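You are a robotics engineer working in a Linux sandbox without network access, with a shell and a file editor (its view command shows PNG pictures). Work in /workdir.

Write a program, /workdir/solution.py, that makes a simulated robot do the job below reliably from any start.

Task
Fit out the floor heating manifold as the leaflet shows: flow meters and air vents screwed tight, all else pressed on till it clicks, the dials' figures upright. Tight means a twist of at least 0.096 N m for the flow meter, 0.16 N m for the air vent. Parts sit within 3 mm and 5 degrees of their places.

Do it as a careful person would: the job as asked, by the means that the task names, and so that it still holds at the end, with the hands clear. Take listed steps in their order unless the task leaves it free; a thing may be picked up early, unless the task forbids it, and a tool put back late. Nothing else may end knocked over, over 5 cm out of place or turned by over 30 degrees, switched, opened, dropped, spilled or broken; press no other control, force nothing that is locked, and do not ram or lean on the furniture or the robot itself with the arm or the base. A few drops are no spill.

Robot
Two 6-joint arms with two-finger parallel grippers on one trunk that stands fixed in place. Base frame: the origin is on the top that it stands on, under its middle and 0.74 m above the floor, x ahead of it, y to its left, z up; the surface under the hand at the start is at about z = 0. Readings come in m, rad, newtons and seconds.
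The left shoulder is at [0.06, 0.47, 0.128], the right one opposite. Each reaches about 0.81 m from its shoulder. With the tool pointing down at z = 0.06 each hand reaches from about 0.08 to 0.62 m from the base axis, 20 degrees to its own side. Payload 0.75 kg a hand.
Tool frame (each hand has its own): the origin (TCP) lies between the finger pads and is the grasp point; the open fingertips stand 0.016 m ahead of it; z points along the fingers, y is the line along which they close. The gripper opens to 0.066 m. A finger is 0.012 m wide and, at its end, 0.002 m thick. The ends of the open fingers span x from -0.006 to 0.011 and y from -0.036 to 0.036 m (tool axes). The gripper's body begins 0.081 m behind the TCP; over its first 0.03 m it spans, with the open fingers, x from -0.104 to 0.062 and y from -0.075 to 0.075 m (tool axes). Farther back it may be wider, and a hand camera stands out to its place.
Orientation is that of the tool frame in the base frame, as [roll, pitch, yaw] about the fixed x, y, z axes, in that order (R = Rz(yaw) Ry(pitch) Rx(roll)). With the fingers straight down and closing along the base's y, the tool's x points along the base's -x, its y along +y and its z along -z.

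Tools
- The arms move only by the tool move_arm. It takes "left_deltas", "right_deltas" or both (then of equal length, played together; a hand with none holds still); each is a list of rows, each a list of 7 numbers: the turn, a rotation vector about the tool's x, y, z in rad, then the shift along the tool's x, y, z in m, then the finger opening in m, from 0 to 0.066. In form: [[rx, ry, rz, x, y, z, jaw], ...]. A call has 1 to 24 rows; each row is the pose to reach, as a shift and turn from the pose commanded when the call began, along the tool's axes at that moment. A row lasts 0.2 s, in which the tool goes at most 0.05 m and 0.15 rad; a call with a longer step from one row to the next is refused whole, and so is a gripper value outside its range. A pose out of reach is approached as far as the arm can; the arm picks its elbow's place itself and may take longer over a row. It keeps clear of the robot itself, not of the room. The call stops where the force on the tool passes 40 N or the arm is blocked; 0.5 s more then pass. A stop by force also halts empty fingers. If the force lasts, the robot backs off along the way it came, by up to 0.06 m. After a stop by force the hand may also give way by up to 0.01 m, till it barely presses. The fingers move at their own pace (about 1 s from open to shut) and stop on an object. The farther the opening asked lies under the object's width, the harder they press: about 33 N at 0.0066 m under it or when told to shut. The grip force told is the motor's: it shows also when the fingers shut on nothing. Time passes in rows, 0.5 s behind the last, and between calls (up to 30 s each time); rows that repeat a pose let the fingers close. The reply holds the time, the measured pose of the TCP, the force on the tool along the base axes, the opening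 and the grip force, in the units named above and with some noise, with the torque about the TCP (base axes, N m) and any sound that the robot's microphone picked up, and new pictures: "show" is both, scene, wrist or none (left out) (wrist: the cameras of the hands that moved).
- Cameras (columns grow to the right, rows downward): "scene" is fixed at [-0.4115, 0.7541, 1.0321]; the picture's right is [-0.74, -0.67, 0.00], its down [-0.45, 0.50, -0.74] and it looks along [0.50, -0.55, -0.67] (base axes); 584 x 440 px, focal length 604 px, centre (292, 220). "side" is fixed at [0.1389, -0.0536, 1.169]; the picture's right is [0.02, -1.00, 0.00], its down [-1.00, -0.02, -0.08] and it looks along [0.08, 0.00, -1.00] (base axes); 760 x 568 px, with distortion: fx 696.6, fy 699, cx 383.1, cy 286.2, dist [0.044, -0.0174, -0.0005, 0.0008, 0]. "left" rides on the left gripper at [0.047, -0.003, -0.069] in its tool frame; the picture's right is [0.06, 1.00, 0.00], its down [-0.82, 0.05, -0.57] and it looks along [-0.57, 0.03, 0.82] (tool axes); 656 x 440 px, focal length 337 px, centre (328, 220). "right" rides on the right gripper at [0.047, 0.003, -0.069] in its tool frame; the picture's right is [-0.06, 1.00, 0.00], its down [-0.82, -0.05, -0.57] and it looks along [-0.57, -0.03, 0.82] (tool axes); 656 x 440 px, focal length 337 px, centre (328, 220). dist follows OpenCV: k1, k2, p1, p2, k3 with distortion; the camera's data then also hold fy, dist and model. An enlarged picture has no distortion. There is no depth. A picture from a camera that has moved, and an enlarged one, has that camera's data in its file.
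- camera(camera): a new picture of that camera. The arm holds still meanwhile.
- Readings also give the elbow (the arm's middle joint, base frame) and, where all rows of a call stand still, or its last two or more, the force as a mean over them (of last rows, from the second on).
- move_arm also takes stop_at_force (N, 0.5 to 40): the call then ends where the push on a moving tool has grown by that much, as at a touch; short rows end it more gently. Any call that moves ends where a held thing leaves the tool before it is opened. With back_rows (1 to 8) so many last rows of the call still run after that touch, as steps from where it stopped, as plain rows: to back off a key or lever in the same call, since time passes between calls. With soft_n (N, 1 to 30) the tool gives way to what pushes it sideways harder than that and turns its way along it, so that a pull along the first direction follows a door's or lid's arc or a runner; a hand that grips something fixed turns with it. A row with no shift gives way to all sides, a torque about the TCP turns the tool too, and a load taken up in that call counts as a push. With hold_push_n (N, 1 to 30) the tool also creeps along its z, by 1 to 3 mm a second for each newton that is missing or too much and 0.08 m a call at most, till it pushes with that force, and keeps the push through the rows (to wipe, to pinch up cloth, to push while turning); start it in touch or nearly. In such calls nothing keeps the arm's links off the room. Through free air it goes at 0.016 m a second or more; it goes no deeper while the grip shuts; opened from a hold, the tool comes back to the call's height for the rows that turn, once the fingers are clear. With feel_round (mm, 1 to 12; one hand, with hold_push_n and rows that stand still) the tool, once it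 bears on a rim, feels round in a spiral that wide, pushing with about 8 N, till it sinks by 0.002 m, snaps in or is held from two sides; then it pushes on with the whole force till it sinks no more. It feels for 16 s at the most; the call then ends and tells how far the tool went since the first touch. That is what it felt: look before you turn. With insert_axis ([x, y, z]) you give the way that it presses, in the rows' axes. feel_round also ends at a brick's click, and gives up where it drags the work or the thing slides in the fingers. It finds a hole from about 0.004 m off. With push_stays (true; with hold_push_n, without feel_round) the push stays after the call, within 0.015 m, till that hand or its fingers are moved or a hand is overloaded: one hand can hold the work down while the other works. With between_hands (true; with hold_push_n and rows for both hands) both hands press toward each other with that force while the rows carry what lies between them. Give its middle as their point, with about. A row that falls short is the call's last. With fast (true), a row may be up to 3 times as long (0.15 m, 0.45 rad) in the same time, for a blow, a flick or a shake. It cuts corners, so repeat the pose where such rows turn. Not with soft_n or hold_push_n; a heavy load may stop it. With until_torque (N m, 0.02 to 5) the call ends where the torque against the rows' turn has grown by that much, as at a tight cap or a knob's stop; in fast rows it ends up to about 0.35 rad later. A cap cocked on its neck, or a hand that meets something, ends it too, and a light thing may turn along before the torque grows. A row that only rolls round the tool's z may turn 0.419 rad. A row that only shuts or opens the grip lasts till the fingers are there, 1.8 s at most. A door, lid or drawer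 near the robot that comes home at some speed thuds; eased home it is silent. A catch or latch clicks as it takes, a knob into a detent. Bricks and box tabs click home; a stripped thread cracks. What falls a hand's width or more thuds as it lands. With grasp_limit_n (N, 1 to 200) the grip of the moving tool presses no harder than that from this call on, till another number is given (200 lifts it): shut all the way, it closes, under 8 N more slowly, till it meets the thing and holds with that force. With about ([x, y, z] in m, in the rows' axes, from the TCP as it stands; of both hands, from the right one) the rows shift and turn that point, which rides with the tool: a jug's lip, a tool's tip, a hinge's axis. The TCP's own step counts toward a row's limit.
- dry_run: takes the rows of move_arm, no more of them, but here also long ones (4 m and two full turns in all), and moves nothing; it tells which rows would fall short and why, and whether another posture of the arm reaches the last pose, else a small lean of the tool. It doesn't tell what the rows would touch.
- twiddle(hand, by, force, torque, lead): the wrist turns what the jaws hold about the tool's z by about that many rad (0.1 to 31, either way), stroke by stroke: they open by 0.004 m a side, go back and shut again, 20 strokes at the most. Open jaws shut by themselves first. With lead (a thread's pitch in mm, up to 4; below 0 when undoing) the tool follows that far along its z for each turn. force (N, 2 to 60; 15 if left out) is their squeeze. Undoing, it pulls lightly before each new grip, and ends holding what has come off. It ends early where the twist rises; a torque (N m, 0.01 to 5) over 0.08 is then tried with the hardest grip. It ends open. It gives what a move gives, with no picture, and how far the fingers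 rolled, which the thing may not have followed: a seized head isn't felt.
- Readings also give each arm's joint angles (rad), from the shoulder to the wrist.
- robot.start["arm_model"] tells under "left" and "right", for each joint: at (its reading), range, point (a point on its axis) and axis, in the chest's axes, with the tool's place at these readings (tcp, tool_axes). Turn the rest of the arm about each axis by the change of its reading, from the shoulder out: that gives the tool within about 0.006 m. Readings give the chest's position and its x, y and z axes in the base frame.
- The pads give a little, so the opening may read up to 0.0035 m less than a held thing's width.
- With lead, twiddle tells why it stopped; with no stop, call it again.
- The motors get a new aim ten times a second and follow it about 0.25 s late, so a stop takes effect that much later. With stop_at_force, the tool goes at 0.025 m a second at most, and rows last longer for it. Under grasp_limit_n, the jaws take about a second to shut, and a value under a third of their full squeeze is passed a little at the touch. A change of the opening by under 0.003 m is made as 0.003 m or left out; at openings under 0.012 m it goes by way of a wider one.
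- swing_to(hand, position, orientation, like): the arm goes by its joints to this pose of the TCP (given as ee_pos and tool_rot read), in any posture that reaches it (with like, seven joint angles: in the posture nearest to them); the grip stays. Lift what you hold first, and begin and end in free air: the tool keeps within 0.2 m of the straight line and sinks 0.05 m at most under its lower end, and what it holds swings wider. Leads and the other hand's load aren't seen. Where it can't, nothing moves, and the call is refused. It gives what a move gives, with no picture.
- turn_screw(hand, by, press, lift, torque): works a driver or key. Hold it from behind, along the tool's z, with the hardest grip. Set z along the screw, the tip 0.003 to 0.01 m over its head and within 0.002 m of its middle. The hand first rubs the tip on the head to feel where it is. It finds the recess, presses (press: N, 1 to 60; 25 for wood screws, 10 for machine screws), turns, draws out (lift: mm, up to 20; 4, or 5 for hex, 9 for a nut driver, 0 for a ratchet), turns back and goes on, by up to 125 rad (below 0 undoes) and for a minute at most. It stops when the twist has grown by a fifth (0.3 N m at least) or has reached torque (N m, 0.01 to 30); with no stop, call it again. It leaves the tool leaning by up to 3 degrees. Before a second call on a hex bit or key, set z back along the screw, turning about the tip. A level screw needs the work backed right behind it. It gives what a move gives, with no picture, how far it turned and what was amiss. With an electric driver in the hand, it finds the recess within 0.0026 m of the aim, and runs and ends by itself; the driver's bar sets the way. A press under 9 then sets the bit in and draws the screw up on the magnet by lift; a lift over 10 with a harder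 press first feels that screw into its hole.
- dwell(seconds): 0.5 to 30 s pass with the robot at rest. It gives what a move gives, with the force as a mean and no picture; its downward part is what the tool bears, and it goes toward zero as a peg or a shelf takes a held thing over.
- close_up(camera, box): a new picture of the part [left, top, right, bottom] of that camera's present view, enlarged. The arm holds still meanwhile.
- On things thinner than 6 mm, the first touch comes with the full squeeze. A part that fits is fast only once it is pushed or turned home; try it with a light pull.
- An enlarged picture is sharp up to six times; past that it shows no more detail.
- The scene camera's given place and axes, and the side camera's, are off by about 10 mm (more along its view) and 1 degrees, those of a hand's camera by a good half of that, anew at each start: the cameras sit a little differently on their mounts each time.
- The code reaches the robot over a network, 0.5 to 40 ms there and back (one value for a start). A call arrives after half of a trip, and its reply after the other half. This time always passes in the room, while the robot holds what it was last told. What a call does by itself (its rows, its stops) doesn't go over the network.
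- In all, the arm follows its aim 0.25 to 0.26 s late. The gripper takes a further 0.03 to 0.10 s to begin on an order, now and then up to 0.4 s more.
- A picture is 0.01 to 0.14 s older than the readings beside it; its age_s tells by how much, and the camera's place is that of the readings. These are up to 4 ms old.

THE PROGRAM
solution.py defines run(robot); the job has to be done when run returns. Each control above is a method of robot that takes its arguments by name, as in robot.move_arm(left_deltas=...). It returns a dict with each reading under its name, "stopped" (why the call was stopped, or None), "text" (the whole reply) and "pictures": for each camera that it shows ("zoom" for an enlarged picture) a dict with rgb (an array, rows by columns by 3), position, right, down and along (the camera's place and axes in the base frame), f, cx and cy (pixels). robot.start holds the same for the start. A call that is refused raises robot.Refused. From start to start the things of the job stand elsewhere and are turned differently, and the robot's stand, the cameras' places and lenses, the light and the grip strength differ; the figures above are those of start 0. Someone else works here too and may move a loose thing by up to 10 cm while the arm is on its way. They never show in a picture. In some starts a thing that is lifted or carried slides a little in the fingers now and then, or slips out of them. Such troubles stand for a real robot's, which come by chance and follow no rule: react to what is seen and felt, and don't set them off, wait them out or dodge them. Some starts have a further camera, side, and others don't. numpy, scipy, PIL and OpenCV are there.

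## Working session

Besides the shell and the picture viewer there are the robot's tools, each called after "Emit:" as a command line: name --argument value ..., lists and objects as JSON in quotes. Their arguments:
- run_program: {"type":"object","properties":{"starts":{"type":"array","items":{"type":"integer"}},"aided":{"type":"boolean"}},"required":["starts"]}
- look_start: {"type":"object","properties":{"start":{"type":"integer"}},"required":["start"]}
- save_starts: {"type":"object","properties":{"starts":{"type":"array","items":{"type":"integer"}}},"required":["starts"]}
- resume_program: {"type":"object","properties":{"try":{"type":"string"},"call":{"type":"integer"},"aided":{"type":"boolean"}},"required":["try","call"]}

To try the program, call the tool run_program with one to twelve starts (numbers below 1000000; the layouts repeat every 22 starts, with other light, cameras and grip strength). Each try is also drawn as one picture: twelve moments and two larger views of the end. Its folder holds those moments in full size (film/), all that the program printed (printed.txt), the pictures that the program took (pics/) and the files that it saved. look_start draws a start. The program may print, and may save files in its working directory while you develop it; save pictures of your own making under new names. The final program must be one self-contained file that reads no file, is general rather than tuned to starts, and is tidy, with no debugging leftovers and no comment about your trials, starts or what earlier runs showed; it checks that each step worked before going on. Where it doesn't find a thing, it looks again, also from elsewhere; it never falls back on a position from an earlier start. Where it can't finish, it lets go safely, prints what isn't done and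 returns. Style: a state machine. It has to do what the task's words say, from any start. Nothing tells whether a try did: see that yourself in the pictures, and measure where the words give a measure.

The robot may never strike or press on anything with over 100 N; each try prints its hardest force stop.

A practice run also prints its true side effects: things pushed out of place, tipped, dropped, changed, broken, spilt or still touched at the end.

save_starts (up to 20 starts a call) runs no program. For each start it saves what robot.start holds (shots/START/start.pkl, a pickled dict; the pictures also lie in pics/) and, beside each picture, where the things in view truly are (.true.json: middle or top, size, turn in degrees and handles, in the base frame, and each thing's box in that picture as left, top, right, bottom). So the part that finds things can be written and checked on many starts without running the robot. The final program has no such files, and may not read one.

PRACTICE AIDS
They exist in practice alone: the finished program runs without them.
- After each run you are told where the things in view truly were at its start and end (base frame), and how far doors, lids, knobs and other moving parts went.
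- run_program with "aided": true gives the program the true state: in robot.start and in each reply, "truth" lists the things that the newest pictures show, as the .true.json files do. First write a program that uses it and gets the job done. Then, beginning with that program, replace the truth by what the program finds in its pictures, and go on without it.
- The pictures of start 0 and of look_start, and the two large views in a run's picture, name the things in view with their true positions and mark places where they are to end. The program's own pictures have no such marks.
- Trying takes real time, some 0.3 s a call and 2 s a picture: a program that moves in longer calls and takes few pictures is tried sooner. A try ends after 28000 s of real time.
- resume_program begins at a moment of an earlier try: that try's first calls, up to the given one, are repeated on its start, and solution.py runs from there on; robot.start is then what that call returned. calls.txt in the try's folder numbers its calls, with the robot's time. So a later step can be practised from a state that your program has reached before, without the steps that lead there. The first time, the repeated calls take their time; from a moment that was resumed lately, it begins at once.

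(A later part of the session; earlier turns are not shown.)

```bash
cd /workdir && cat src/a_base.py src/f_plan.py src/g_arm.py
```

```text
import contextlib
import dataclasses
import enum
import functools
import itertools
import math
from dataclasses import dataclass

import cv2
import numpy as np
from scipy.spatial.transform import Rotation

cv2.setNumThreads(1)

MM = 0.001
DEG, TURN = np.pi / 180, 2 * np.pi
X, Y, Z = np.eye(3)


# ---------------------------------------------------------------- geometry

def norm(v):
    return np.linalg.norm(v, axis=-1)


def unit(v):
    return v / np.maximum(norm(v), 1e-12)[..., None]


def turn(vector):
    return cv2.Rodrigues(np.asarray(vector, float))[0]


def about_y(angle):
    c, s = math.cos(angle), math.sin(angle)
    return np.array([[c, 0, s], [0, 1, 0], [-s, 0, c]])


def about_z(angle):
    c, s = math.cos(angle), math.sin(angle)
    return np.array([[c, -s, 0], [s, c, 0], [0, 0, 1]])


def turn_vector(matrix):
    return Rotation.from_matrix(matrix).as_rotvec()


def angle_between(a, b):
    return np.arccos(np.clip(unit(a) @ unit(b), -1, 1))


def turn_onto(a, b):
    """The shortest turn that takes direction a to direction b."""
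    axis = np.cross(a, b)
    if norm(axis) < 1e-9:
        axis = np.cross(a, X if abs(a[0]) < 0.9 else Y)
    return turn(unit(axis) * angle_between(a, b))


def heading(angle):
    return np.array([np.cos(angle), np.sin(angle), 0.0])


def wrap(angle):
    return (angle + np.pi) % (2 * np.pi) - np.pi


class Pose:
    """A rigid transform. pose @ pose chains two, pose(points) maps points."""

    def __init__(self, p=(0, 0, 0), R=None):
        self.p = np.array(p, float)
        self.R = np.eye(3) if R is None else R

    def __matmul__(self, other):
        return Pose(self(other.p), self.R @ other.R)

    def __call__(self, points):
        return np.asarray(points) @ self.R.T + self.p

    @property
    def inv(self):
        return Pose(-self.p @ self.R, self.R.T)

    @property
    def axis(self):
        return self.R[:, 2]

    def shifted(self, shift):
        return Pose(self.p + shift, self.R)

    def turned(self, vector, pivot):
        R = turn(vector)
        return Pose(pivot + R @ (self.p - pivot), R @ self.R)

    def twisted(self, twist, pivot):
        return self.turned(twist[:3], pivot).shifted(twist[3:])

    def twist_to(self, other):
        return np.r_[turn_vector(other.R @ self.R.T), other.p - self.p]

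    def toward(self, other, share):
        return self.twisted(self.twist_to(other) * share, self.p)


# ---------------------------------------------------------------- keeping clear

def skin(x0, x1, y0, y1, z0, z1, step=16):
    """Points about a step apart on the faces of a box, from sizes in mm."""
    axes = [np.linspace(a, b, 2 + int((b - a) / step)) for a, b in ((x0, x1), (y0, y1), (z0, z1))]
    points = np.stack(np.meshgrid(*axes), -1).reshape(-1, 3)
    return points[((points == (x0, y0, z0)) | (points == (x1, y1, z1))).any(1)] * MM


def finger_probes():
    """Points on the finger at +y when the grip is shut, and the room that each of them needs."""
    sections = np.array([[-68, -20, 22, 6, 27], [-52, -26, 31, 5.5, 27], [-30, -17, 20, 3.5, 20.3],
                         [0, -8, 13, 0.5, 7.2], [15.5, -5, 10, 0, 2.3]])
    points = []
    for z in (15.5, 11, 6, 0, -7, -15, -24, -34, -44, -54, -66):
        x0, x1, y0, y1 = (np.interp(z, sections[:, 0], column) for column in sections[:, 1:].T)
        points += [(x, y, z) for x in np.linspace(x0, x1, 4) for y in (y0, y1)]
    points = np.array(points) * MM
    return points, np.clip(-points[:, 2] * 0.05, 0, 3 * MM)


FINGER_PROBES, FINGER_ROOM = finger_probes()
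BODY_PROBES = np.concatenate([skin(-22, 25, -76, 76, -102, -75), skin(26, 63, -10, 10, -98, -71),
                              skin(-125, -62, -25, 25, -138, -92, 22), skin(-55, -30, -20, 20, -110, -86, 30)])


AMPLE, GOOD, BEARABLE = 6 * MM, 2 * MM, -4 * MM  # ratings of a pose
STAND_OFF, LIFT, HOVER = 45 * MM, 35 * MM, 10 * MM
SPINS = np.arange(36) * 10 * DEG


def backed(tool, distance):
    return tool.shifted(-distance * tool.axis)


@dataclass
class Strokes:
    """The poses and postures, one of the spins apart, through which a hand turns a screwed part."""
    arm: "Arm"
    tools: tuple
    postures: tuple
    lean: float

    @property
    def angle(self):
        return max(0, len(self.tools) - 1) * SPINS[1]

    @property
    def value(self):
        return self.angle / (1 + 0.6 * abs(self.lean) * self.angle)

    @property
    def path(self):
        """The postures less the first. An upright hand only rolls."""
        path = np.array(self.postures) - self.postures[0]
        return path if self.lean else path * np.eye(6)[5]

    @property
    def spin(self):
        return 0.135 if self.lean else 0.35


class Space:
    """The room as it is for one arm at one moment: what that arm reaches and what it keeps clear of."""

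    def __init__(self, arm, solids):
        self.arm, self.solids = arm, Solids(solids)

    def posture(self, tool, spare=0.0):
        """The joint readings for this pose of the tool, or None if the arm has not that much to spare there."""
        q = self.arm.joints(tool)
        margin = np.array([0, 0, 0.5, 0, 0, 0]) + spare
        if q is None or (q < JOINT_RANGE[0] + margin).any() or (q > JOINT_RANGE[1] - spare).any():
            return None
        return q

    def nearest_posture(self, tool):
        """The same for this pose, drawn toward the shoulder as far as needed."""
        inward = unit((self.arm.calibration.bench().inv(shoulder(self.arm.hand)) - tool.p) * (1, 1, 0))
        postures = (self.posture(tool.shifted(step * 0.015 * inward), 0.05) for step in range(12))
        return next((q for q in postures if q is not None), None)

    def clearance(self, q, jaw, enough, load=None):
        """The room round arm, hand and the balls (points in tool axes, radii) that stand for a held part.

        Room over the table counts fourfold, as its height is known best.
        """
        _, fore, tool = (self.arm.calibration.bench().inv @ link for link in
                         links(self.arm.hand, q + self.arm.calibration.offsets(self.arm.hand)))
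        finger = FINGER_PROBES + jaw / 2 * Y
        fingers, finger_room = np.r_[finger, finger * (1, -1, 1)], np.r_[FINGER_ROOM, FINGER_ROOM]
        limbs = np.r_[fore(np.outer(np.linspace(0, FOREARM, 7), Z)), tool(np.outer((-0.135, -0.165), Z))]
        groups = [(tool(fingers), finger_room), (tool(BODY_PROBES), 4 * MM), (limbs, 48 * MM)]
        if load is not None:
            groups.append((tool(load[0]), load[1]))
        least = KEEP_OUT.clearance(forward(self.arm.hand, q)(np.r_[fingers, BODY_PROBES]), 2 * MM, enough)
        for points, radii in groups:
            over_table = (points[:, 2] - radii).min()
            least = self.solids.clearance(points, radii, min(least, 4 * over_table))
            if least < -6 * MM:
                break
        return least

    def rate(self, tools, jaw, floor=-math.inf):
        """How good it is to pass through these poses: the least clearance, less a little for an awkward posture."""
        postures = [self.posture(tool, 0.09) for tool in tools]
        if any(q is None or np.abs(q - postures[0]).max() > 1.2 for q in postures):
            return -math.inf
        q = postures[0]
        awkward = MM * (0.5 * abs(q[3]) + 0.15 * abs(q[5]) + 4 * max(0, 0.95 - q[2]) + 4 * max(0, 0.6 - q[4])
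                        + 8 * abs(tools[0].R[2, 1]))
        least = AMPLE
        for q in postures:
            if least - awkward > floor:
                least = self.clearance(q, jaw, least)
        return least - awkward

    def strokes(self, point, jaw):
        """The best clockwise stroke about the upright through a point: a long one, with little lean."""
        best = Strokes(self.arm, [], [], 0)
        for lean in np.array([0, 12, -12, 22, -22, 32, -32, 42]) * DEG:
            grip = Pose(R=DOWN @ about_y(lean)) @ Pose(-6 * MM * Z)
            ring, run = [], []
            for spin in SPINS:
                tool = Pose(point, about_z(-spin)) @ grip
                q = self.posture(tool, 0.1)
                clear = q is not None and self.posture(backed(tool, STAND_OFF), 0.05) is not None
                ring.append((tool, q) if clear and self.clearance(q, jaw, 3 * MM) > 2 * MM else None)
            for stop in ring * 2:
                run = [] if not stop else run + [stop] if run and np.abs(stop[1] - run[-1][1]).max() < 0.6 else [stop]
                if len(run) > 3 and (strokes := Strokes(self.arm, *zip(*run), lean)).value > best.value:
                    best = strokes
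            if best.angle > np.pi:
                break
        return best

    def vantage(self, centre, distance, worth):
        """The posture, among those that aim the camera at the centre, whose view is worth most, and that worth."""
        mount, best = self.arm.calibration.mount(self.arm.hand), (0, None)
        for yaw in np.arange(12) * np.pi / 6:
            for tilt in np.array([17, 0, -18, 35]) * DEG:
                R = about_z(yaw) @ DOWN @ about_y(tilt)
                tool = Pose(centre - R @ mount(distance * unit(np.array([0, -0.3, 1]))), R)
                q = self.posture(tool, 0.1)
                if q is not None and tool.p[2] > 0.1:
                    effort = 1 + 0.06 * np.abs(q - self.arm.q).sum()
                    value = worth(tool @ mount) / effort
                    if value > best[0] and self.clearance(q, JAW_OPEN, 0.02) >= 0.02:
                        best = (value, q)
        return best

    def raised(self, q, height):
        tool = self.arm.calibration.tool(self.arm.hand, q)
        if tool.p[2] < height - 0.01:
            for inward in (0, 0.02, 0.05, 0.09):
                higher = self.posture(tool.shifted((height - tool.p[2]) * Z - inward * heading(q[0])))
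                if higher is not None and np.abs(higher - q).max() < 1.2:
                    return [higher]
        return []

    def route(self, goal, jaw, load=None):
        """Postures through which the arm gets to the goal, or None if it finds no clear way."""
        start, room = self.arm.q, 20 * MM
        ends = [(forward(self.arm.hand, q).p, self.clearance(q, jaw, room, load)) for q in (start, goal)]
        folded = [np.array([q[0], -0.3, 1.6, 0, 1.6, q[5]]) for q in (start, goal)]
        best, best_lack, lowest = None, 6 * MM, 0.12 if norm(ends[0][0] - ends[1][0]) > 0.05 else 0
        for height, middle in ((lowest, []), (0.2, []), (0.26, []), (0.32, []), (0.26, folded), (0, folded)):
            path = [*self.raised(start, height), *middle, *self.raised(goal, height), goal]
            lack = 0
            for q in dense([start, *path], 0.035):
                place = forward(self.arm.hand, q).p
                needed = min(room, *(there + 0.15 * norm(place - end) - 1 * MM for end, there in ends))
                lack = max(lack, needed - self.clearance(q, jaw, needed, load))
                if lack >= best_lack:
                    break
            if lack == 0:
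                return path
            if lack < best_lack:
                best, best_lack = path, lack
        return best


def dense(path, step):
    """Postures along a path, no more than a step apart in any of the long joints, or thrice that in the wrist."""
    weights = np.array([1, 1, 1, 0.4, 0.4, 0.3])
    return np.concatenate([np.linspace(a, b, 2 + int((np.abs(b - a) * weights).max() / step))[1:]
                           for a, b in zip(path, path[1:])])


# ---------------------------------------------------------------- moving an arm

COMPLIANCE = np.array([2.2, 2.2, 2.2, 13, 8, 20]) * 1e-3  # rad per N m
WRIST_FRICTION = 0.04  # N m
REST = np.array([0.0, -0.3, 1.6, 0, 1.85, 0])


class Mishap(Exception):
    """A move that could not be made, or that did not end as it should."""


def joint_lag(hand, q, way):
    """How far the command has to lead each joint against sag and friction, moving this way (-1 to 1)."""
    upper, fore, tool = links(hand, q)
    wrist = fore(FOREARM * Z)
    masses = ((0.8, (upper.p + fore.p) / 2), (0.7, (fore.p + wrist) / 2), (1.0, wrist + tool.R @ [-0.01, 0, 0.07]))
    joints = ((upper.p, Z, 0), (upper.p, upper.R[:, 1], 0), (fore.p, fore.R[:, 1], 1), (wrist, fore.axis, 2),
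              (wrist, fore.R @ about_z(q[3])[:, 1], 2), (wrist, tool.axis, 2))
    load = np.array([sum(9.8 * mass * (axis[1] * (centre - point)[0] - axis[0] * (centre - point)[1])
                         for mass, centre in masses[first:]) for point, axis, first in joints])
    friction = 1e-3 * (np.array([1.8, 2.8, 3, 3.5, 4.3, 4]) + 1.5 * np.abs(load))
    return way * friction - COMPLIANCE * load - np.array([0, 0.0021, 0, 0, 0, 0])


class Arm:
    """One arm, moved by its joints so that their friction and give can be allowed for."""

    def __init__(self, robot, hand, calibration):
        self.robot, self.hand, self.calibration = robot, hand, calibration
        self.grip, self.width, self.clicked = JAW_OPEN, 0, False
        self.take(robot.start)
        self.aim, self.in_step = self.q + joint_lag(hand, self.q, 0), False

    def take(self, reply):
        self.q = read_joints(reply, self.hand)
        self.jaw = reply[f"{self.hand}_opening"]
        self.force = np.array(reply[f"{self.hand}_ft_force"])
        self.twist = -np.array(reply[f"{self.hand}_ft_torque"]) @ read_pose(reply, self.hand).axis
        self.clicked |= any(line.startswith("heard") and "snap" in line for line in reply.get("text", "").splitlines())

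    @property
    def tool(self):
        return self.calibration.tool(self.hand, self.q)

    @property
    def at_rest(self):
        return np.abs(self.q - REST)[:3].max() < 0.2

    @property
    def holding(self):
        return self.grip == 0 and abs(self.jaw - self.width + 2 * MM) < 5.5 * MM

    def solids(self, q):
        upper, fore, tool = (self.calibration.bench().inv @ link for link in links(self.hand, q))
        return (placed([box(-45, 100, -45, 45, 0, 340)], upper) + placed([post(0, 0, 48, 0, 340)], fore)
                + placed([box(-125, 63, -76, 76, -200, -70), box(-26, 31, -60, 60, -70, 16)], tool))

    def joints(self, pose):
        return self.calibration.joints(self.hand, pose)

    def reach(self, pose, near):
        q = self.joints(pose)
        if q is None or np.abs(q - near).max() > 1:
            raise Mishap("a pose is out of reach")
        return q

    def command(self, control, **arguments):
        try:
            reply = control(**arguments)
        except self.robot.Refused as refusal:
            raise Mishap(f"refused: {refusal}") from None
        self.take(reply)
        if reply["stopped"] or "out of reach" in reply["text"]:
            self.aim, self.in_step = self.q, False
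            raise Mishap(f"stopped: {reply['stopped']}" if reply["stopped"] else "a pose is out of reach")

    def swing(self, q):
        """Goes to a posture by an absolute command, after which the aim is known exactly."""
        aim = q + joint_lag(self.hand, q, np.tanh((q - self.q) / 0.02))
        pose = forward(self.hand, aim)
        self.command(self.robot.swing_to, hand=self.hand, position=pose.p.tolist(),
                     orientation=Rotation.from_matrix(pose.R).as_euler("xyz").tolist(),
                     like=np.insert(aim * joint_signs(self.hand), 2, 0).tolist())
        self.aim, self.in_step = aim, True

    def send(self, aims, **options):
        """Plays these joint aims, a row each."""
        for batch in np.array_split(np.array(aims), math.ceil(len(aims) / 24)):
            start = forward(self.hand, self.aim).inv
            steps = [start @ forward(self.hand, aim) for aim in batch]
            rows = np.array([[*turn_vector(step.R), *step.p, min(self.grip, JAW_OPEN)] for step in steps])
            self.command(self.robot.move_arm, **{f"{self.hand}_deltas": rows.tolist()}, **options)
            self.aim = batch[-1]
            if np.abs(self.aim - self.q).max() > 0.15:
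                self.aim, self.in_step = self.q, False
                raise Mishap("the arm fell short")

    def play(self, aims, step, spin=0.135):
        """Passes through these aims in rows of about this step and spin, and gives the arm a row to catch up."""
        way = np.array([self.aim, *aims])
        way = np.concatenate([way[:1]] + [np.linspace(a, b, 2 + int(np.abs(b - a).max() / 0.1))[1:]
                                          for a, b in zip(way, way[1:])])
        poses = [forward(self.hand, aim) for aim in way]
        twists = np.array([a.twist_to(b) for a, b in zip(poses, poses[1:])])
        rows = np.max([norm(twists[:, :3]) / spin, norm(twists[:, 3:]) / step,
                       np.abs(np.diff(way[:, :5], axis=0)).max(1) / 0.17], 0)
        rows = np.r_[0, np.cumsum(rows + 1e-6)]
        moments = np.r_[np.linspace(0, rows[-1], 1 + math.ceil(rows[-1]))[1:], rows[-1]]
        aims = np.array([np.interp(moments, rows, joint) for joint in way.T]).T
        self.send(aims, **({"fast": True} if spin > 0.15 else {}))

    def follow(self, path, step=0.045, spin=0.135, way=0, lead=0):
        """Moves through these postures. way: how the joints that stay still are to lean on their friction."""
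        aims, before = [], self.q
        for q in path:
            way = np.clip(way + (q - before) / 0.004, -1, 1)
            lag = joint_lag(self.hand, q, way) + lead
            aims += [before + lag, q + lag]
            before = q
        self.play(aims, step, spin)

    def bearing_down(self, point, force):
        """The way and the lead with which the hand presses straight down through a point with about this force."""
        slopes = jacobian(lambda angles: self.calibration.tool(self.hand, angles), self.q)
        sinking = np.linalg.solve(slopes, np.r_[0, 0, 0, -3 * MM * Z])
        wrench = np.r_[np.cross(point - self.tool.p, -force * Z), -force * Z]
        return {"way": np.clip(sinking / 0.004, -1, 1), "lead": COMPLIANCE * (slopes.T @ wrench)}

    def line(self, goal, step=0.02, within=None):
        """Moves the tool straight to a pose, and then corrects it till it is within so much of it."""
        start, path = self.tool, [self.q]
        count = 1 + int(norm(goal.p - start.p) / 0.015 + norm(start.twist_to(goal)[:3]) / 0.15)
        for k in range(count):
            path.append(self.reach(start.toward(goal, (k + 1) / count), path[-1]))
        self.follow(path[1:], step)
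        for _ in range(3 if within else 0):
            if norm((goal.p - self.tool.p) * (1, 1, 0.4)) > within:
                self.nudge(path[-1])

    def nudge(self, q):
        """A small correction: joints that have to turn back first take up their friction."""
        need, lag = q - self.q, self.aim - self.q
        edge = joint_lag(self.hand, q, 0.85 * np.sign(need))
        self.play([np.where(np.abs(need) < 0.0012, self.aim, q + np.where(need * (edge - lag) > 0, edge, lag))], 2.5 * MM)

    def press(self, tool, point, force):
        q, bearing = self.reach(tool, self.q), self.bearing_down(point, force)
        self.play([q + joint_lag(self.hand, q, bearing["way"]) + bearing["lead"]], 3 * MM)

    def relax(self):
        """Stops pressing."""
        self.play([self.q + joint_lag(self.hand, self.q, 0)], 0.03)

    def settle(self):
        self.send([self.aim])

        self.grip = opening
        self.settle()

    def pinch(self, width):
        """Shuts the fingers on something this wide."""
        self.width = width
        self.set_grip(0)
        self.check_hold()

    def check_hold(self):
        if not self.holding:
            raise Mishap("the part is not in the grip")
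```

```bash
cd /workdir && cat src/h_room.py src/i_choose.py
```

```text
# ---------------------------------------------------------------- what is known of the room

@dataclass(eq=False)
class Seat:
    """A place on the manifold. The heights are those of the lower end of its part."""
    name: str
    kind: Kind
    spot: np.ndarray
    home: float          # when it is fitted
    entered: float       # when it rests in the seat, not yet pressed or screwed
    gate: float          # when it stands on the seat's rim
    mouth: float         # when it is just free of the seat
    torque: float = 0.0  # the twist that makes it tight, if it is screwed
    filled: bool = False
    fast: bool = False   # whether its part was heard to click or felt to be tight
    done: bool = False
    tries: int = 0
    turned: float = 0.0
    idle_twists: tuple = (WRIST_FRICTION,)  # what the wrist read while the part turned freely
    stiff: int = 0                          # how often it has read a tight part's twist

    def at(self, height, spin=0.0):
        return Pose(self.spot + height * Z, about_z(spin))

    @property
    def part(self):
        return Part(self.kind, self.at(self.home if self.fast else self.entered))


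def leaflet_seats():
    """All seats, in the order of the leaflet's steps."""
    def seat(where, kind, x, y, home, travel, gate, mouth=None, torque=0.0):
        heights = np.array([home, home + travel, gate, mouth or gate]) * MM
        return Seat(f"{kind.name} {where}", kind, np.array([x, y, 0]) * MM, *heights, torque)

    circuits = list(enumerate(CIRCUITS_Y, 1))
    bars = list(zip(("on the flow bar", "on the return bar"), BARS, (RED_DIAL, BLUE_DIAL)))
    return [*(seat(n, METER, FLOW_X, y, PORT_TOP - 10, 5.5, PORT_TOP, torque=0.096) for n, y in circuits),
            *(seat(n, COLLAR, FLOW_X, y, PORT_TOP, 2, PORT_TOP + 12, PORT_TOP + 53) for n, y in circuits),
            *(seat(bar, VENT, x, VENT_Y, level + VENT_RISE - 10, 4.5, level + VENT_RISE, torque=0.16)
              for bar, (x, level, _), _ in bars),
            *(seat(n, RING, RETURN_X, y, VALVE_SHOULDER, 2, VALVE_TOP) for n, y in circuits),
            *(seat(n, ACTUATOR, RETURN_X, y, VALVE_SHOULDER + 4, 2, VALVE_SHOULDER + 12) for n, y in circuits),
            *(seat(bar, kind, x, POCKET_Y, level + POCKET_RISE - 19.5, 2, level + POCKET_RISE)
              for bar, (x, level, _), kind in bars)]


class Room:
    """The arms, the seats, the loose parts and the part in the hand, all in the manifold's frame."""

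    def __init__(self, robot):
        self.robot, self.calibration = robot, Calibration(robot.start)
        self.arms = [Arm(robot, hand, self.calibration) for hand in HANDS]
        self.seats, self.loose = leaflet_seats(), []
        self.leaflet = Pose(0.2 * X)
        self.held = self.taken = None  # a part as last seen and as first seen, in the axes of the tool that holds it
        self.cells = np.array([(x, y, 0.015) for x in np.arange(-0.46, 0.48, 0.025) for y in np.arange(-0.8, 0.86, 0.025)])
        self.cells[Solids(BENCH_SOLIDS[:2]).gaps(self.cells).min(0) < 0, 2] += BLOCK_TOP * MM
        self.interest = np.zeros(len(self.cells))
        self.sighted = set()  # the hands whose fingers have been found in their pictures
        for arm in self.arms:
            self.sight_fingers(arm, robot.start["pictures"][arm.hand])

    def on_table(self, points):
        x, y, _ = np.moveaxis(self.calibration.bench()(points), -1, 0)
        return (x > -0.1) & (x < 0.74) & (y > -0.72) & (y < 0.56)

    @property
    def fixtures(self):
        return BENCH_SOLIDS + placed(ROOM_SOLIDS, self.calibration.bench().inv) + placed(LEAFLET_SOLIDS, self.leaflet)

    def standing(self, arm):
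        """The solids that are no parts, as they are to this arm."""
        return self.fixtures + [solid for other in self.arms if other is not arm for solid in other.solids(other.q)]

    def part_solids(self, without=()):
        return ([solid for seat in self.seats if seat.filled and seat not in without for solid in seat.part.solids]
                + [solid for part in self.loose if part not in without for solid in part.solids])

    def space(self, arm, *without):
        """The room for an arm to move in, without these parts and seats, the other arm being at rest."""
        resting = [solid for other in self.arms if other is not arm for solid in other.solids(REST)]
        return Space(arm, self.fixtures + resting + self.part_solids(without))

    def sight_fingers(self, arm, picture):
        """Finds how the camera sits on the hand from where it sees the fingers."""
        mount_at, pivot = functools.partial(self.calibration.mount, arm.hand), np.zeros(3)
        view, spread = View(picture, mount_at()), self.calibration.spread(mount_at, pivot)
        fit = max((view.locate(finger_edges(arm.jaw).placed, Pose(depth * MM * Z), pivot, spread, 80, scales=(0.97, 1, 1.03))
                   for depth in range(-18, 19, 6)), key=lambda fit: fit.share)
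        if fit.share > 0.8:
            self.calibration.absorb(mount_at, pivot, fit)
            self.sighted.add(arm.hand)

    def look(self, arm):
        """A new view from this hand. What it shows of the manifold corrects the calibration."""
        arm.settle()
        picture = self.robot.camera(camera=arm.hand)["pictures"][arm.hand]
        if arm.hand not in self.sighted and not self.held:
            self.sight_fingers(arm, picture)
        self.calibration.move_to(arm.hand, arm.q)
        view = View(picture, self.calibration.camera(arm.hand, arm.q))
        for hull in finger_hulls(arm.jaw):
            view.hide(arm.tool(hull), 3)
        fingers = view.hidden.copy()
        if self.held:
            view.hide((arm.tool @ self.held.pose)(self.held.kind.shape.hull), 8)
        self.anchor(arm, view)
        view.camera, view.hidden = self.calibration.camera(arm.hand, arm.q), fingers
        return view

    def anchor(self, arm, view):
        """Finds the manifold in a view: where the calibration expects it, or else farther off."""
        camera_at = functools.partial(self.calibration.camera, arm.hand, arm.q)
        edges_at, pivot = functools.partial(self.landmarks, arm, view.camera.p), view.camera(0.2 * Z)
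        covariance = self.calibration.covariance
        for _ in range(2):
            spread = self.calibration.spread(camera_at, pivot)
            reach = 3 * norm(spread[3:]).max() * view.f / 0.2
            if reach > 14:
                steps = (-1, 0, 1) if reach > 120 else (0,)
                starts = [Pose(np.array([x, y, 0]) * norm(spread[3:])) for x in steps for y in steps]
                fit = max((view.locate(edges_at, start, pivot, spread, min(reach, 140), turns=(-0.08, 0, 0.08),
                                       scales=(0.93, 1, 1.07), shrink=3) for start in starts), key=lambda fit: fit.worth)
            else:
                fit = view.fit(edges_at, Pose(), pivot, spread, (10, 3))
            view.anchored = fit.count > (300 if reach > 60 else 100) and fit.share > (0.72 if reach > 20 else 0.58)
            if view.anchored:
                return self.calibration.absorb(camera_at, pivot, fit)
            if fit.count < 100:
                break
            self.calibration.loosen(arm.hand)
        self.calibration.covariance = covariance

    def landmarks(self, arm, eye, pose):
        """The edges of the manifold and of the parts fitted to it."""
        local = pose.inv(eye)
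        edges = Edges.join([bench_edges(local), *(seat.kind.shape.edges(seat.part.pose, local, 2.5 * MM)
                                                  for seat in self.seats if seat.done)])
        return edges[~Solids(self.standing(arm) + self.part_solids()).covers(edges.point, local)].placed(pose)

    def finder(self, arm, view):
        return Finder(view, self.standing(arm) + self.part_solids(self.loose), self.on_table)

    def missing(self, kind):
        """How many parts of this kind are not accounted for."""
        return (kind.count - sum(seat.filled for seat in self.seats if seat.kind is kind)
                - sum(part.kind is kind for part in self.loose))

    def scan(self, arm, view):
        """Brings the list of loose parts up to date with a view."""
        finder = self.finder(arm, view)
        for part in sorted(self.loose, key=lambda part: norm(part.middle - finder.eye)):
            in_sight = finder.colour_match(part)[0] * well_seen(part.middle, finder.eye)
            found = finder.again(part) if in_sight > 0.35 else None
            if found:
                finder.claim(found)
                if found.doubt < 1.5 * part.doubt or norm(found.middle - part.middle) > 12 * MM:
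                    part.pose, part.doubt = found.pose, found.doubt
                part.merit = max(part.merit, found.merit)
            elif in_sight > 0.75 and norm(part.middle - finder.eye) < 0.4:
                self.lose(part)
        kinds = [kind for kind in KINDS if not all(seat.filled for seat in self.seats if seat.kind is kind)]
        for found in finder.new_parts(kinds):
            twins = [part for part in self.loose if norm((part.middle - found.middle)[:2]) < 16 * MM + part.doubt / 2]
            if all(found.doubt < twin.doubt for twin in twins):
                self.loose = [part for part in self.loose if part not in twins] + [found]
        seen = self.sees(view, finder.standing, self.cells)
        self.interest[seen] *= np.where(norm(self.cells[seen] - finder.eye) < 0.4, 0.03, 0.3)

    def lose(self, part):
        """Strikes a part off the list and marks the table round it as worth a look."""
        self.loose = [other for other in self.loose if other is not part]
        self.wonder(part.middle)

    def wonder(self, point=None):
        """Makes the table near this point worth a look, or else all of it."""
        open_ground = self.on_table(self.cells) & (Solids(self.fixtures[2:]).gaps(self.cells).min(0) > 0.01)
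        if point is None:
            x, y, z = self.calibration.bench()(self.cells).T
            worth = np.where((x > 0) & (y < 0.48) & (y > -0.63) & (z < BLOCK_TOP * MM), 1, 0.25)
        else:
            worth = 8 * np.exp(-(norm((self.cells - point)[:, :2]) / 0.11) ** 2)
        self.interest = np.maximum(self.interest, worth * open_ground)

    @staticmethod
    def sees(view, solids, points):
        """Which of these points a view shows well enough to find a part there."""
        seen = well_seen(points, view.camera.p)
        for shift in (X, -X, Y, -Y):
            seen &= view.shows(view.project(points + 0.018 * shift))
        seen[seen] = ~solids.covers(points[seen], view.camera.p)
        return seen

    def vantage(self, arms, centre, distance, points, weights):
        """The arm and the posture from which most of these weighted points can be seen, or None."""
        best = (0, None, None)
        keep = (weights > 0.02 * weights.max()) & (norm(points - centre) < 0.4)
        for arm in arms:
            solids = Solids(self.fixtures + self.part_solids(self.loose))
            view = View(self.robot.start["pictures"][arm.hand], self.calibration.mount(arm.hand))
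            for hull in finger_hulls(JAW_OPEN):
                view.hide(hull)

            def worth(camera):
                view.camera = camera
                return weights[keep] @ self.sees(view, solids, points[keep])

            value, q = self.space(arm).vantage(centre, distance, worth)
            value *= 0.7 if arm.at_rest else 1
            if value > best[0]:
                best = (value, arm, q)
        return best[1:] if best[0] else None

    def next_vantage(self):
        """Where to look next for loose parts."""
        while self.interest.max() > 0.01:
            near = norm(self.cells[:, None, :2] - self.cells[None, self.interest > 0.01, :2]) < 0.13
            centre = self.cells[((near @ self.interest[self.interest > 0.01]) * self.interest ** 0.25).argmax()]
            found = (self.vantage(self.arms, centre, 0.33, self.cells, self.interest)
                     or self.vantage(self.arms, centre, 0.22, self.cells, self.interest))
            self.interest[norm(self.cells - centre) < 0.06] *= 0.4 if found else 0
            if found:
                return found
        return None

    def sight_held(self, arm, view):
        """Finds how the part lies in the fingers: as first seen, unless it has slid. Tells whether it was seen."""
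        shape = self.held.kind.shape

        def locate(part, sizes, reach, **options):
            pose, spread = arm.tool @ part.pose, np.diag(np.r_[np.array(sizes[:3]) * DEG, np.array(sizes[3:]) * MM])
            return view.locate(lambda there: shape.edges(there, view.camera.p), pose, pose(shape.middle),
                               np.kron(np.eye(2), arm.tool.R) @ spread, reach, **options)

        sure = self.taken.doubt == 0
        fit = locate(self.taken, (0.4, 0.4, 0.4, 0.3, 0.3, 0.3) if sure else (0.7, 0.7, 0.7, 2, 0.6, 2), 4 if sure else 16)
        slid = locate(self.held, (1.5, 8, 1.5, 5, 0.8, 5), 50, turns=(-0.3, -0.15, 0, 0.15, 0.3), scales=(0.88, 1, 1.13))
        lead = -0.02 if self.taken.doubt > 5 * MM else 0.13 if slid.share > 0.7 else 0.25
        if slid.share > fit.share + lead:
            fit, sure = slid, False
        if fit.share < 0.4:
            return False
        self.held.pose = arm.tool.inv @ fit.pose
        if not sure:
            self.taken = Part(self.held.kind, self.held.pose)
        return True

    def sight_seated(self, arm, view, seat):
        """The pose of the part in a seat, or None if it is not seen there."""
        others = Solids(self.standing(arm) + self.part_solids([seat]))

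        def edges_at(pose):
            edges = seat.kind.shape.edges(pose, view.camera.p)
            return edges[~others.covers(edges.point, view.camera.p)]

        spread = np.diag([2 * DEG, 2 * DEG, 0.01 * DEG, 0.6 * MM, 0.6 * MM, 3 * MM])
        fit = view.locate(edges_at, seat.part.pose, seat.part.pose.p, spread, 16)
        return fit.pose if fit.share > 0.45 else None



# ---------------------------------------------------------------- choosing grips

def best_spin(rate, spins=SPINS):
    """The best rating and its spin. rate(spin, floor) may give up once it is under the floor."""
    best = (BEARABLE, None)
    for spin in spins:
        if (score := rate(spin, best[0])) > best[0]:
            best = (score, spin)
    return best


@dataclass
class Pick:
    arm: Arm
    part: Part
    grip: Grip
    spin: float
    score: float
    relay: bool = False  # whether the part is to be laid down and taken anew

    @property
    def tool(self):
        return self.grip.tool(self.part.pose, self.spin)


class Chooser:
    """Chooses arms, parts, grips and seats for one kind of part, in the room as it is now."""

    def __init__(self, room, kind, spoilt=()):
        """spoilt: picks that have failed, and that are the last resort."""
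        self.room, self.kind, self.spoilt = room, kind, spoilt
        self.seats = [seat for seat in room.seats if seat.kind is kind and not seat.filled]
        self.space = functools.cache(room.space)
        self.seat_for = functools.cache(self.seat_for)

    def rate_visit(self, arm, part, tool, grip, floor):
        """How good this pose of the tool is for taking a loose part or laying it down."""
        if tool.axis[2] > -0.45:
            return -math.inf
        return self.space(arm, part).rate([tool, backed(tool, STAND_OFF), tool.shifted(LIFT * Z)], grip.opening, floor)

    def rate_pick(self, arm, part, grip, spin, floor):
        tool = grip.tool(part.pose, spin)
        failures = sum(pick.arm is arm and norm(pick.tool.p - tool.p) < 0.01 and norm(pick.tool.twist_to(tool)[:3]) < 0.4
                       for pick in self.spoilt)
        return self.rate_visit(arm, part, tool, grip, floor) - 1.5 * MM * failures

    def rate_put(self, arm, seat, grip, spin, floor):
        tools = [grip.tool(seat.at(height), spin) for height in (seat.home, seat.mouth + HOVER)]
        return self.space(arm).rate([*tools, backed(tools[0], STAND_OFF)], grip.opening, floor)

    def seat_for(self, arm, grip, spins=tuple(SPINS)):
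        """The rating, spin and seat for a part in this grip. Far seats come first, as near parts would bar the way."""
        home = self.room.calibration.bench().inv(shoulder(arm.hand))
        best = (BEARABLE, None, None)
        for seat in sorted(self.seats, key=lambda seat: seat.tries - norm(seat.spot - home)):
            score, spin = best_spin(functools.partial(self.rate_put, arm, seat, grip), spins)
            if score > best[0]:
                best = (score, spin, seat)
            if best[0] > GOOD:
                break
        return best

    def candidates(self, parts, grips):
        pairs = [(arm, part) for arm in self.room.arms for part in parts]
        bench = self.room.calibration.bench()
        distance = {pair: norm(bench(pair[1].middle) - shoulder(pair[0].hand)) for pair in pairs}
        return [(*pair, grip) for grip in grips for pair in sorted(pairs, key=distance.get) if distance[pair] < 0.8]

    def direct(self, parts):
        """The best pick from which a part goes straight to a seat, or None."""
        best = None
        for arm, part, grip in self.candidates(parts, self.kind.grips):
            def rate(spin, floor):
                score = self.rate_pick(arm, part, grip, spin, floor)
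                if part.read and score > floor:
                    return min(score, self.seat_for(arm, grip, (spin,))[0])
                return score

            if self.seat_for(arm, grip)[0] > (best.score if best else BEARABLE):
                score, spin = best_spin(rate)
                score = min(score, self.seat_for(arm, grip)[0])
                if score > (best.score + 0.5 * MM if best else BEARABLE):
                    best = Pick(arm, part, grip, spin, score)
                if score > GOOD:
                    break
        return best

    def by_way_of_table(self, parts, grips):
        """The best pick from which a part can be laid down where a direct pick gets it, or None."""
        picks = []
        for arm, part, grip in self.candidates(parts, grips):
            score, spin = best_spin(functools.partial(self.rate_pick, arm, part, grip))
            if spin is not None:
                picks.append(Pick(arm, part, grip, spin, score, relay=True))
            if sum(pick.score > GOOD for pick in picks) >= 4:
                break
        picks.sort(key=lambda pick: -min(pick.score, GOOD))
        return next((pick for pick in picks[:8] if self.stage(pick.arm, pick.grip, pick.part)), None)

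    def choose(self):
        parts = sorted((part for part in self.room.loose if part.kind is self.kind), key=lambda part: -part.merit)
        parts = [part for part in parts if part.on_seat] or parts[:len(parts) + self.room.missing(self.kind)]
        best = self.direct(parts)
        for grips in (self.kind.grips, self.kind.rough):
            if not best or best.score < 0.5 * MM:
                relay = self.by_way_of_table(parts, grips)
                best = relay if relay and (not best or relay.score > best.score + 1.5 * MM) else best
        return best

    def free_spots(self, *without):
        """Open places on the table, those that both arms reach best first."""
        cells = self.room.cells[self.room.on_table(self.room.cells)]
        gaps = Solids(self.room.fixtures + self.room.part_solids(without)).gaps(cells).min(0)
        base = self.room.calibration.bench()(cells)
        cost = np.max([norm(base - shoulder(hand)) for hand in HANDS], 0) - 2 * np.minimum(gaps, 0.07)
        spots = []
        for k in np.argsort(cost):
            if gaps[k] > 0.04 and base[k, 0] > 0.05 and all(norm(cells[k] - spot) > 0.06 for spot in spots):
                spots.append(cells[k])
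                yield cells[k]

    def stagings(self, arm, grip, part=None):
        """Ways to lay down a part in this grip: as the part lying there and the tool's pose."""
        tilts, read = [tilt for tilt in self.kind.rests if tilt < 180], (part or self.room.held).read
        for spot in itertools.islice(self.free_spots(part), 30):
            for tilt, lift in itertools.product(tilts, (1 * MM, 6 * MM)):
                for bearing in np.arange(0, 360, 45 if tilt else 360) * DEG:
                    laid = self.kind.at_rest(spot, tilt, bearing)
                    tool_at = functools.partial(grip.tool, laid.pose.shifted(lift * Z))
                    score, spin = best_spin(lambda spin, floor: self.rate_visit(arm, part, tool_at(spin), grip, floor))
                    if score > 0:
                        yield Part(self.kind, laid.pose @ Pose(R=about_z(spin)), read=read), tool_at(spin)

    def stage(self, arm, grip, part=None):
        """The first of these from which a direct pick gets the part, or None."""
        for count, (laid, tool) in enumerate(itertools.islice(self.stagings(arm, grip, part), 24)):
            onward = self.direct([laid])
            if onward and onward.score > (GOOD if count < 8 else 0):
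                return laid, tool
        return None
```

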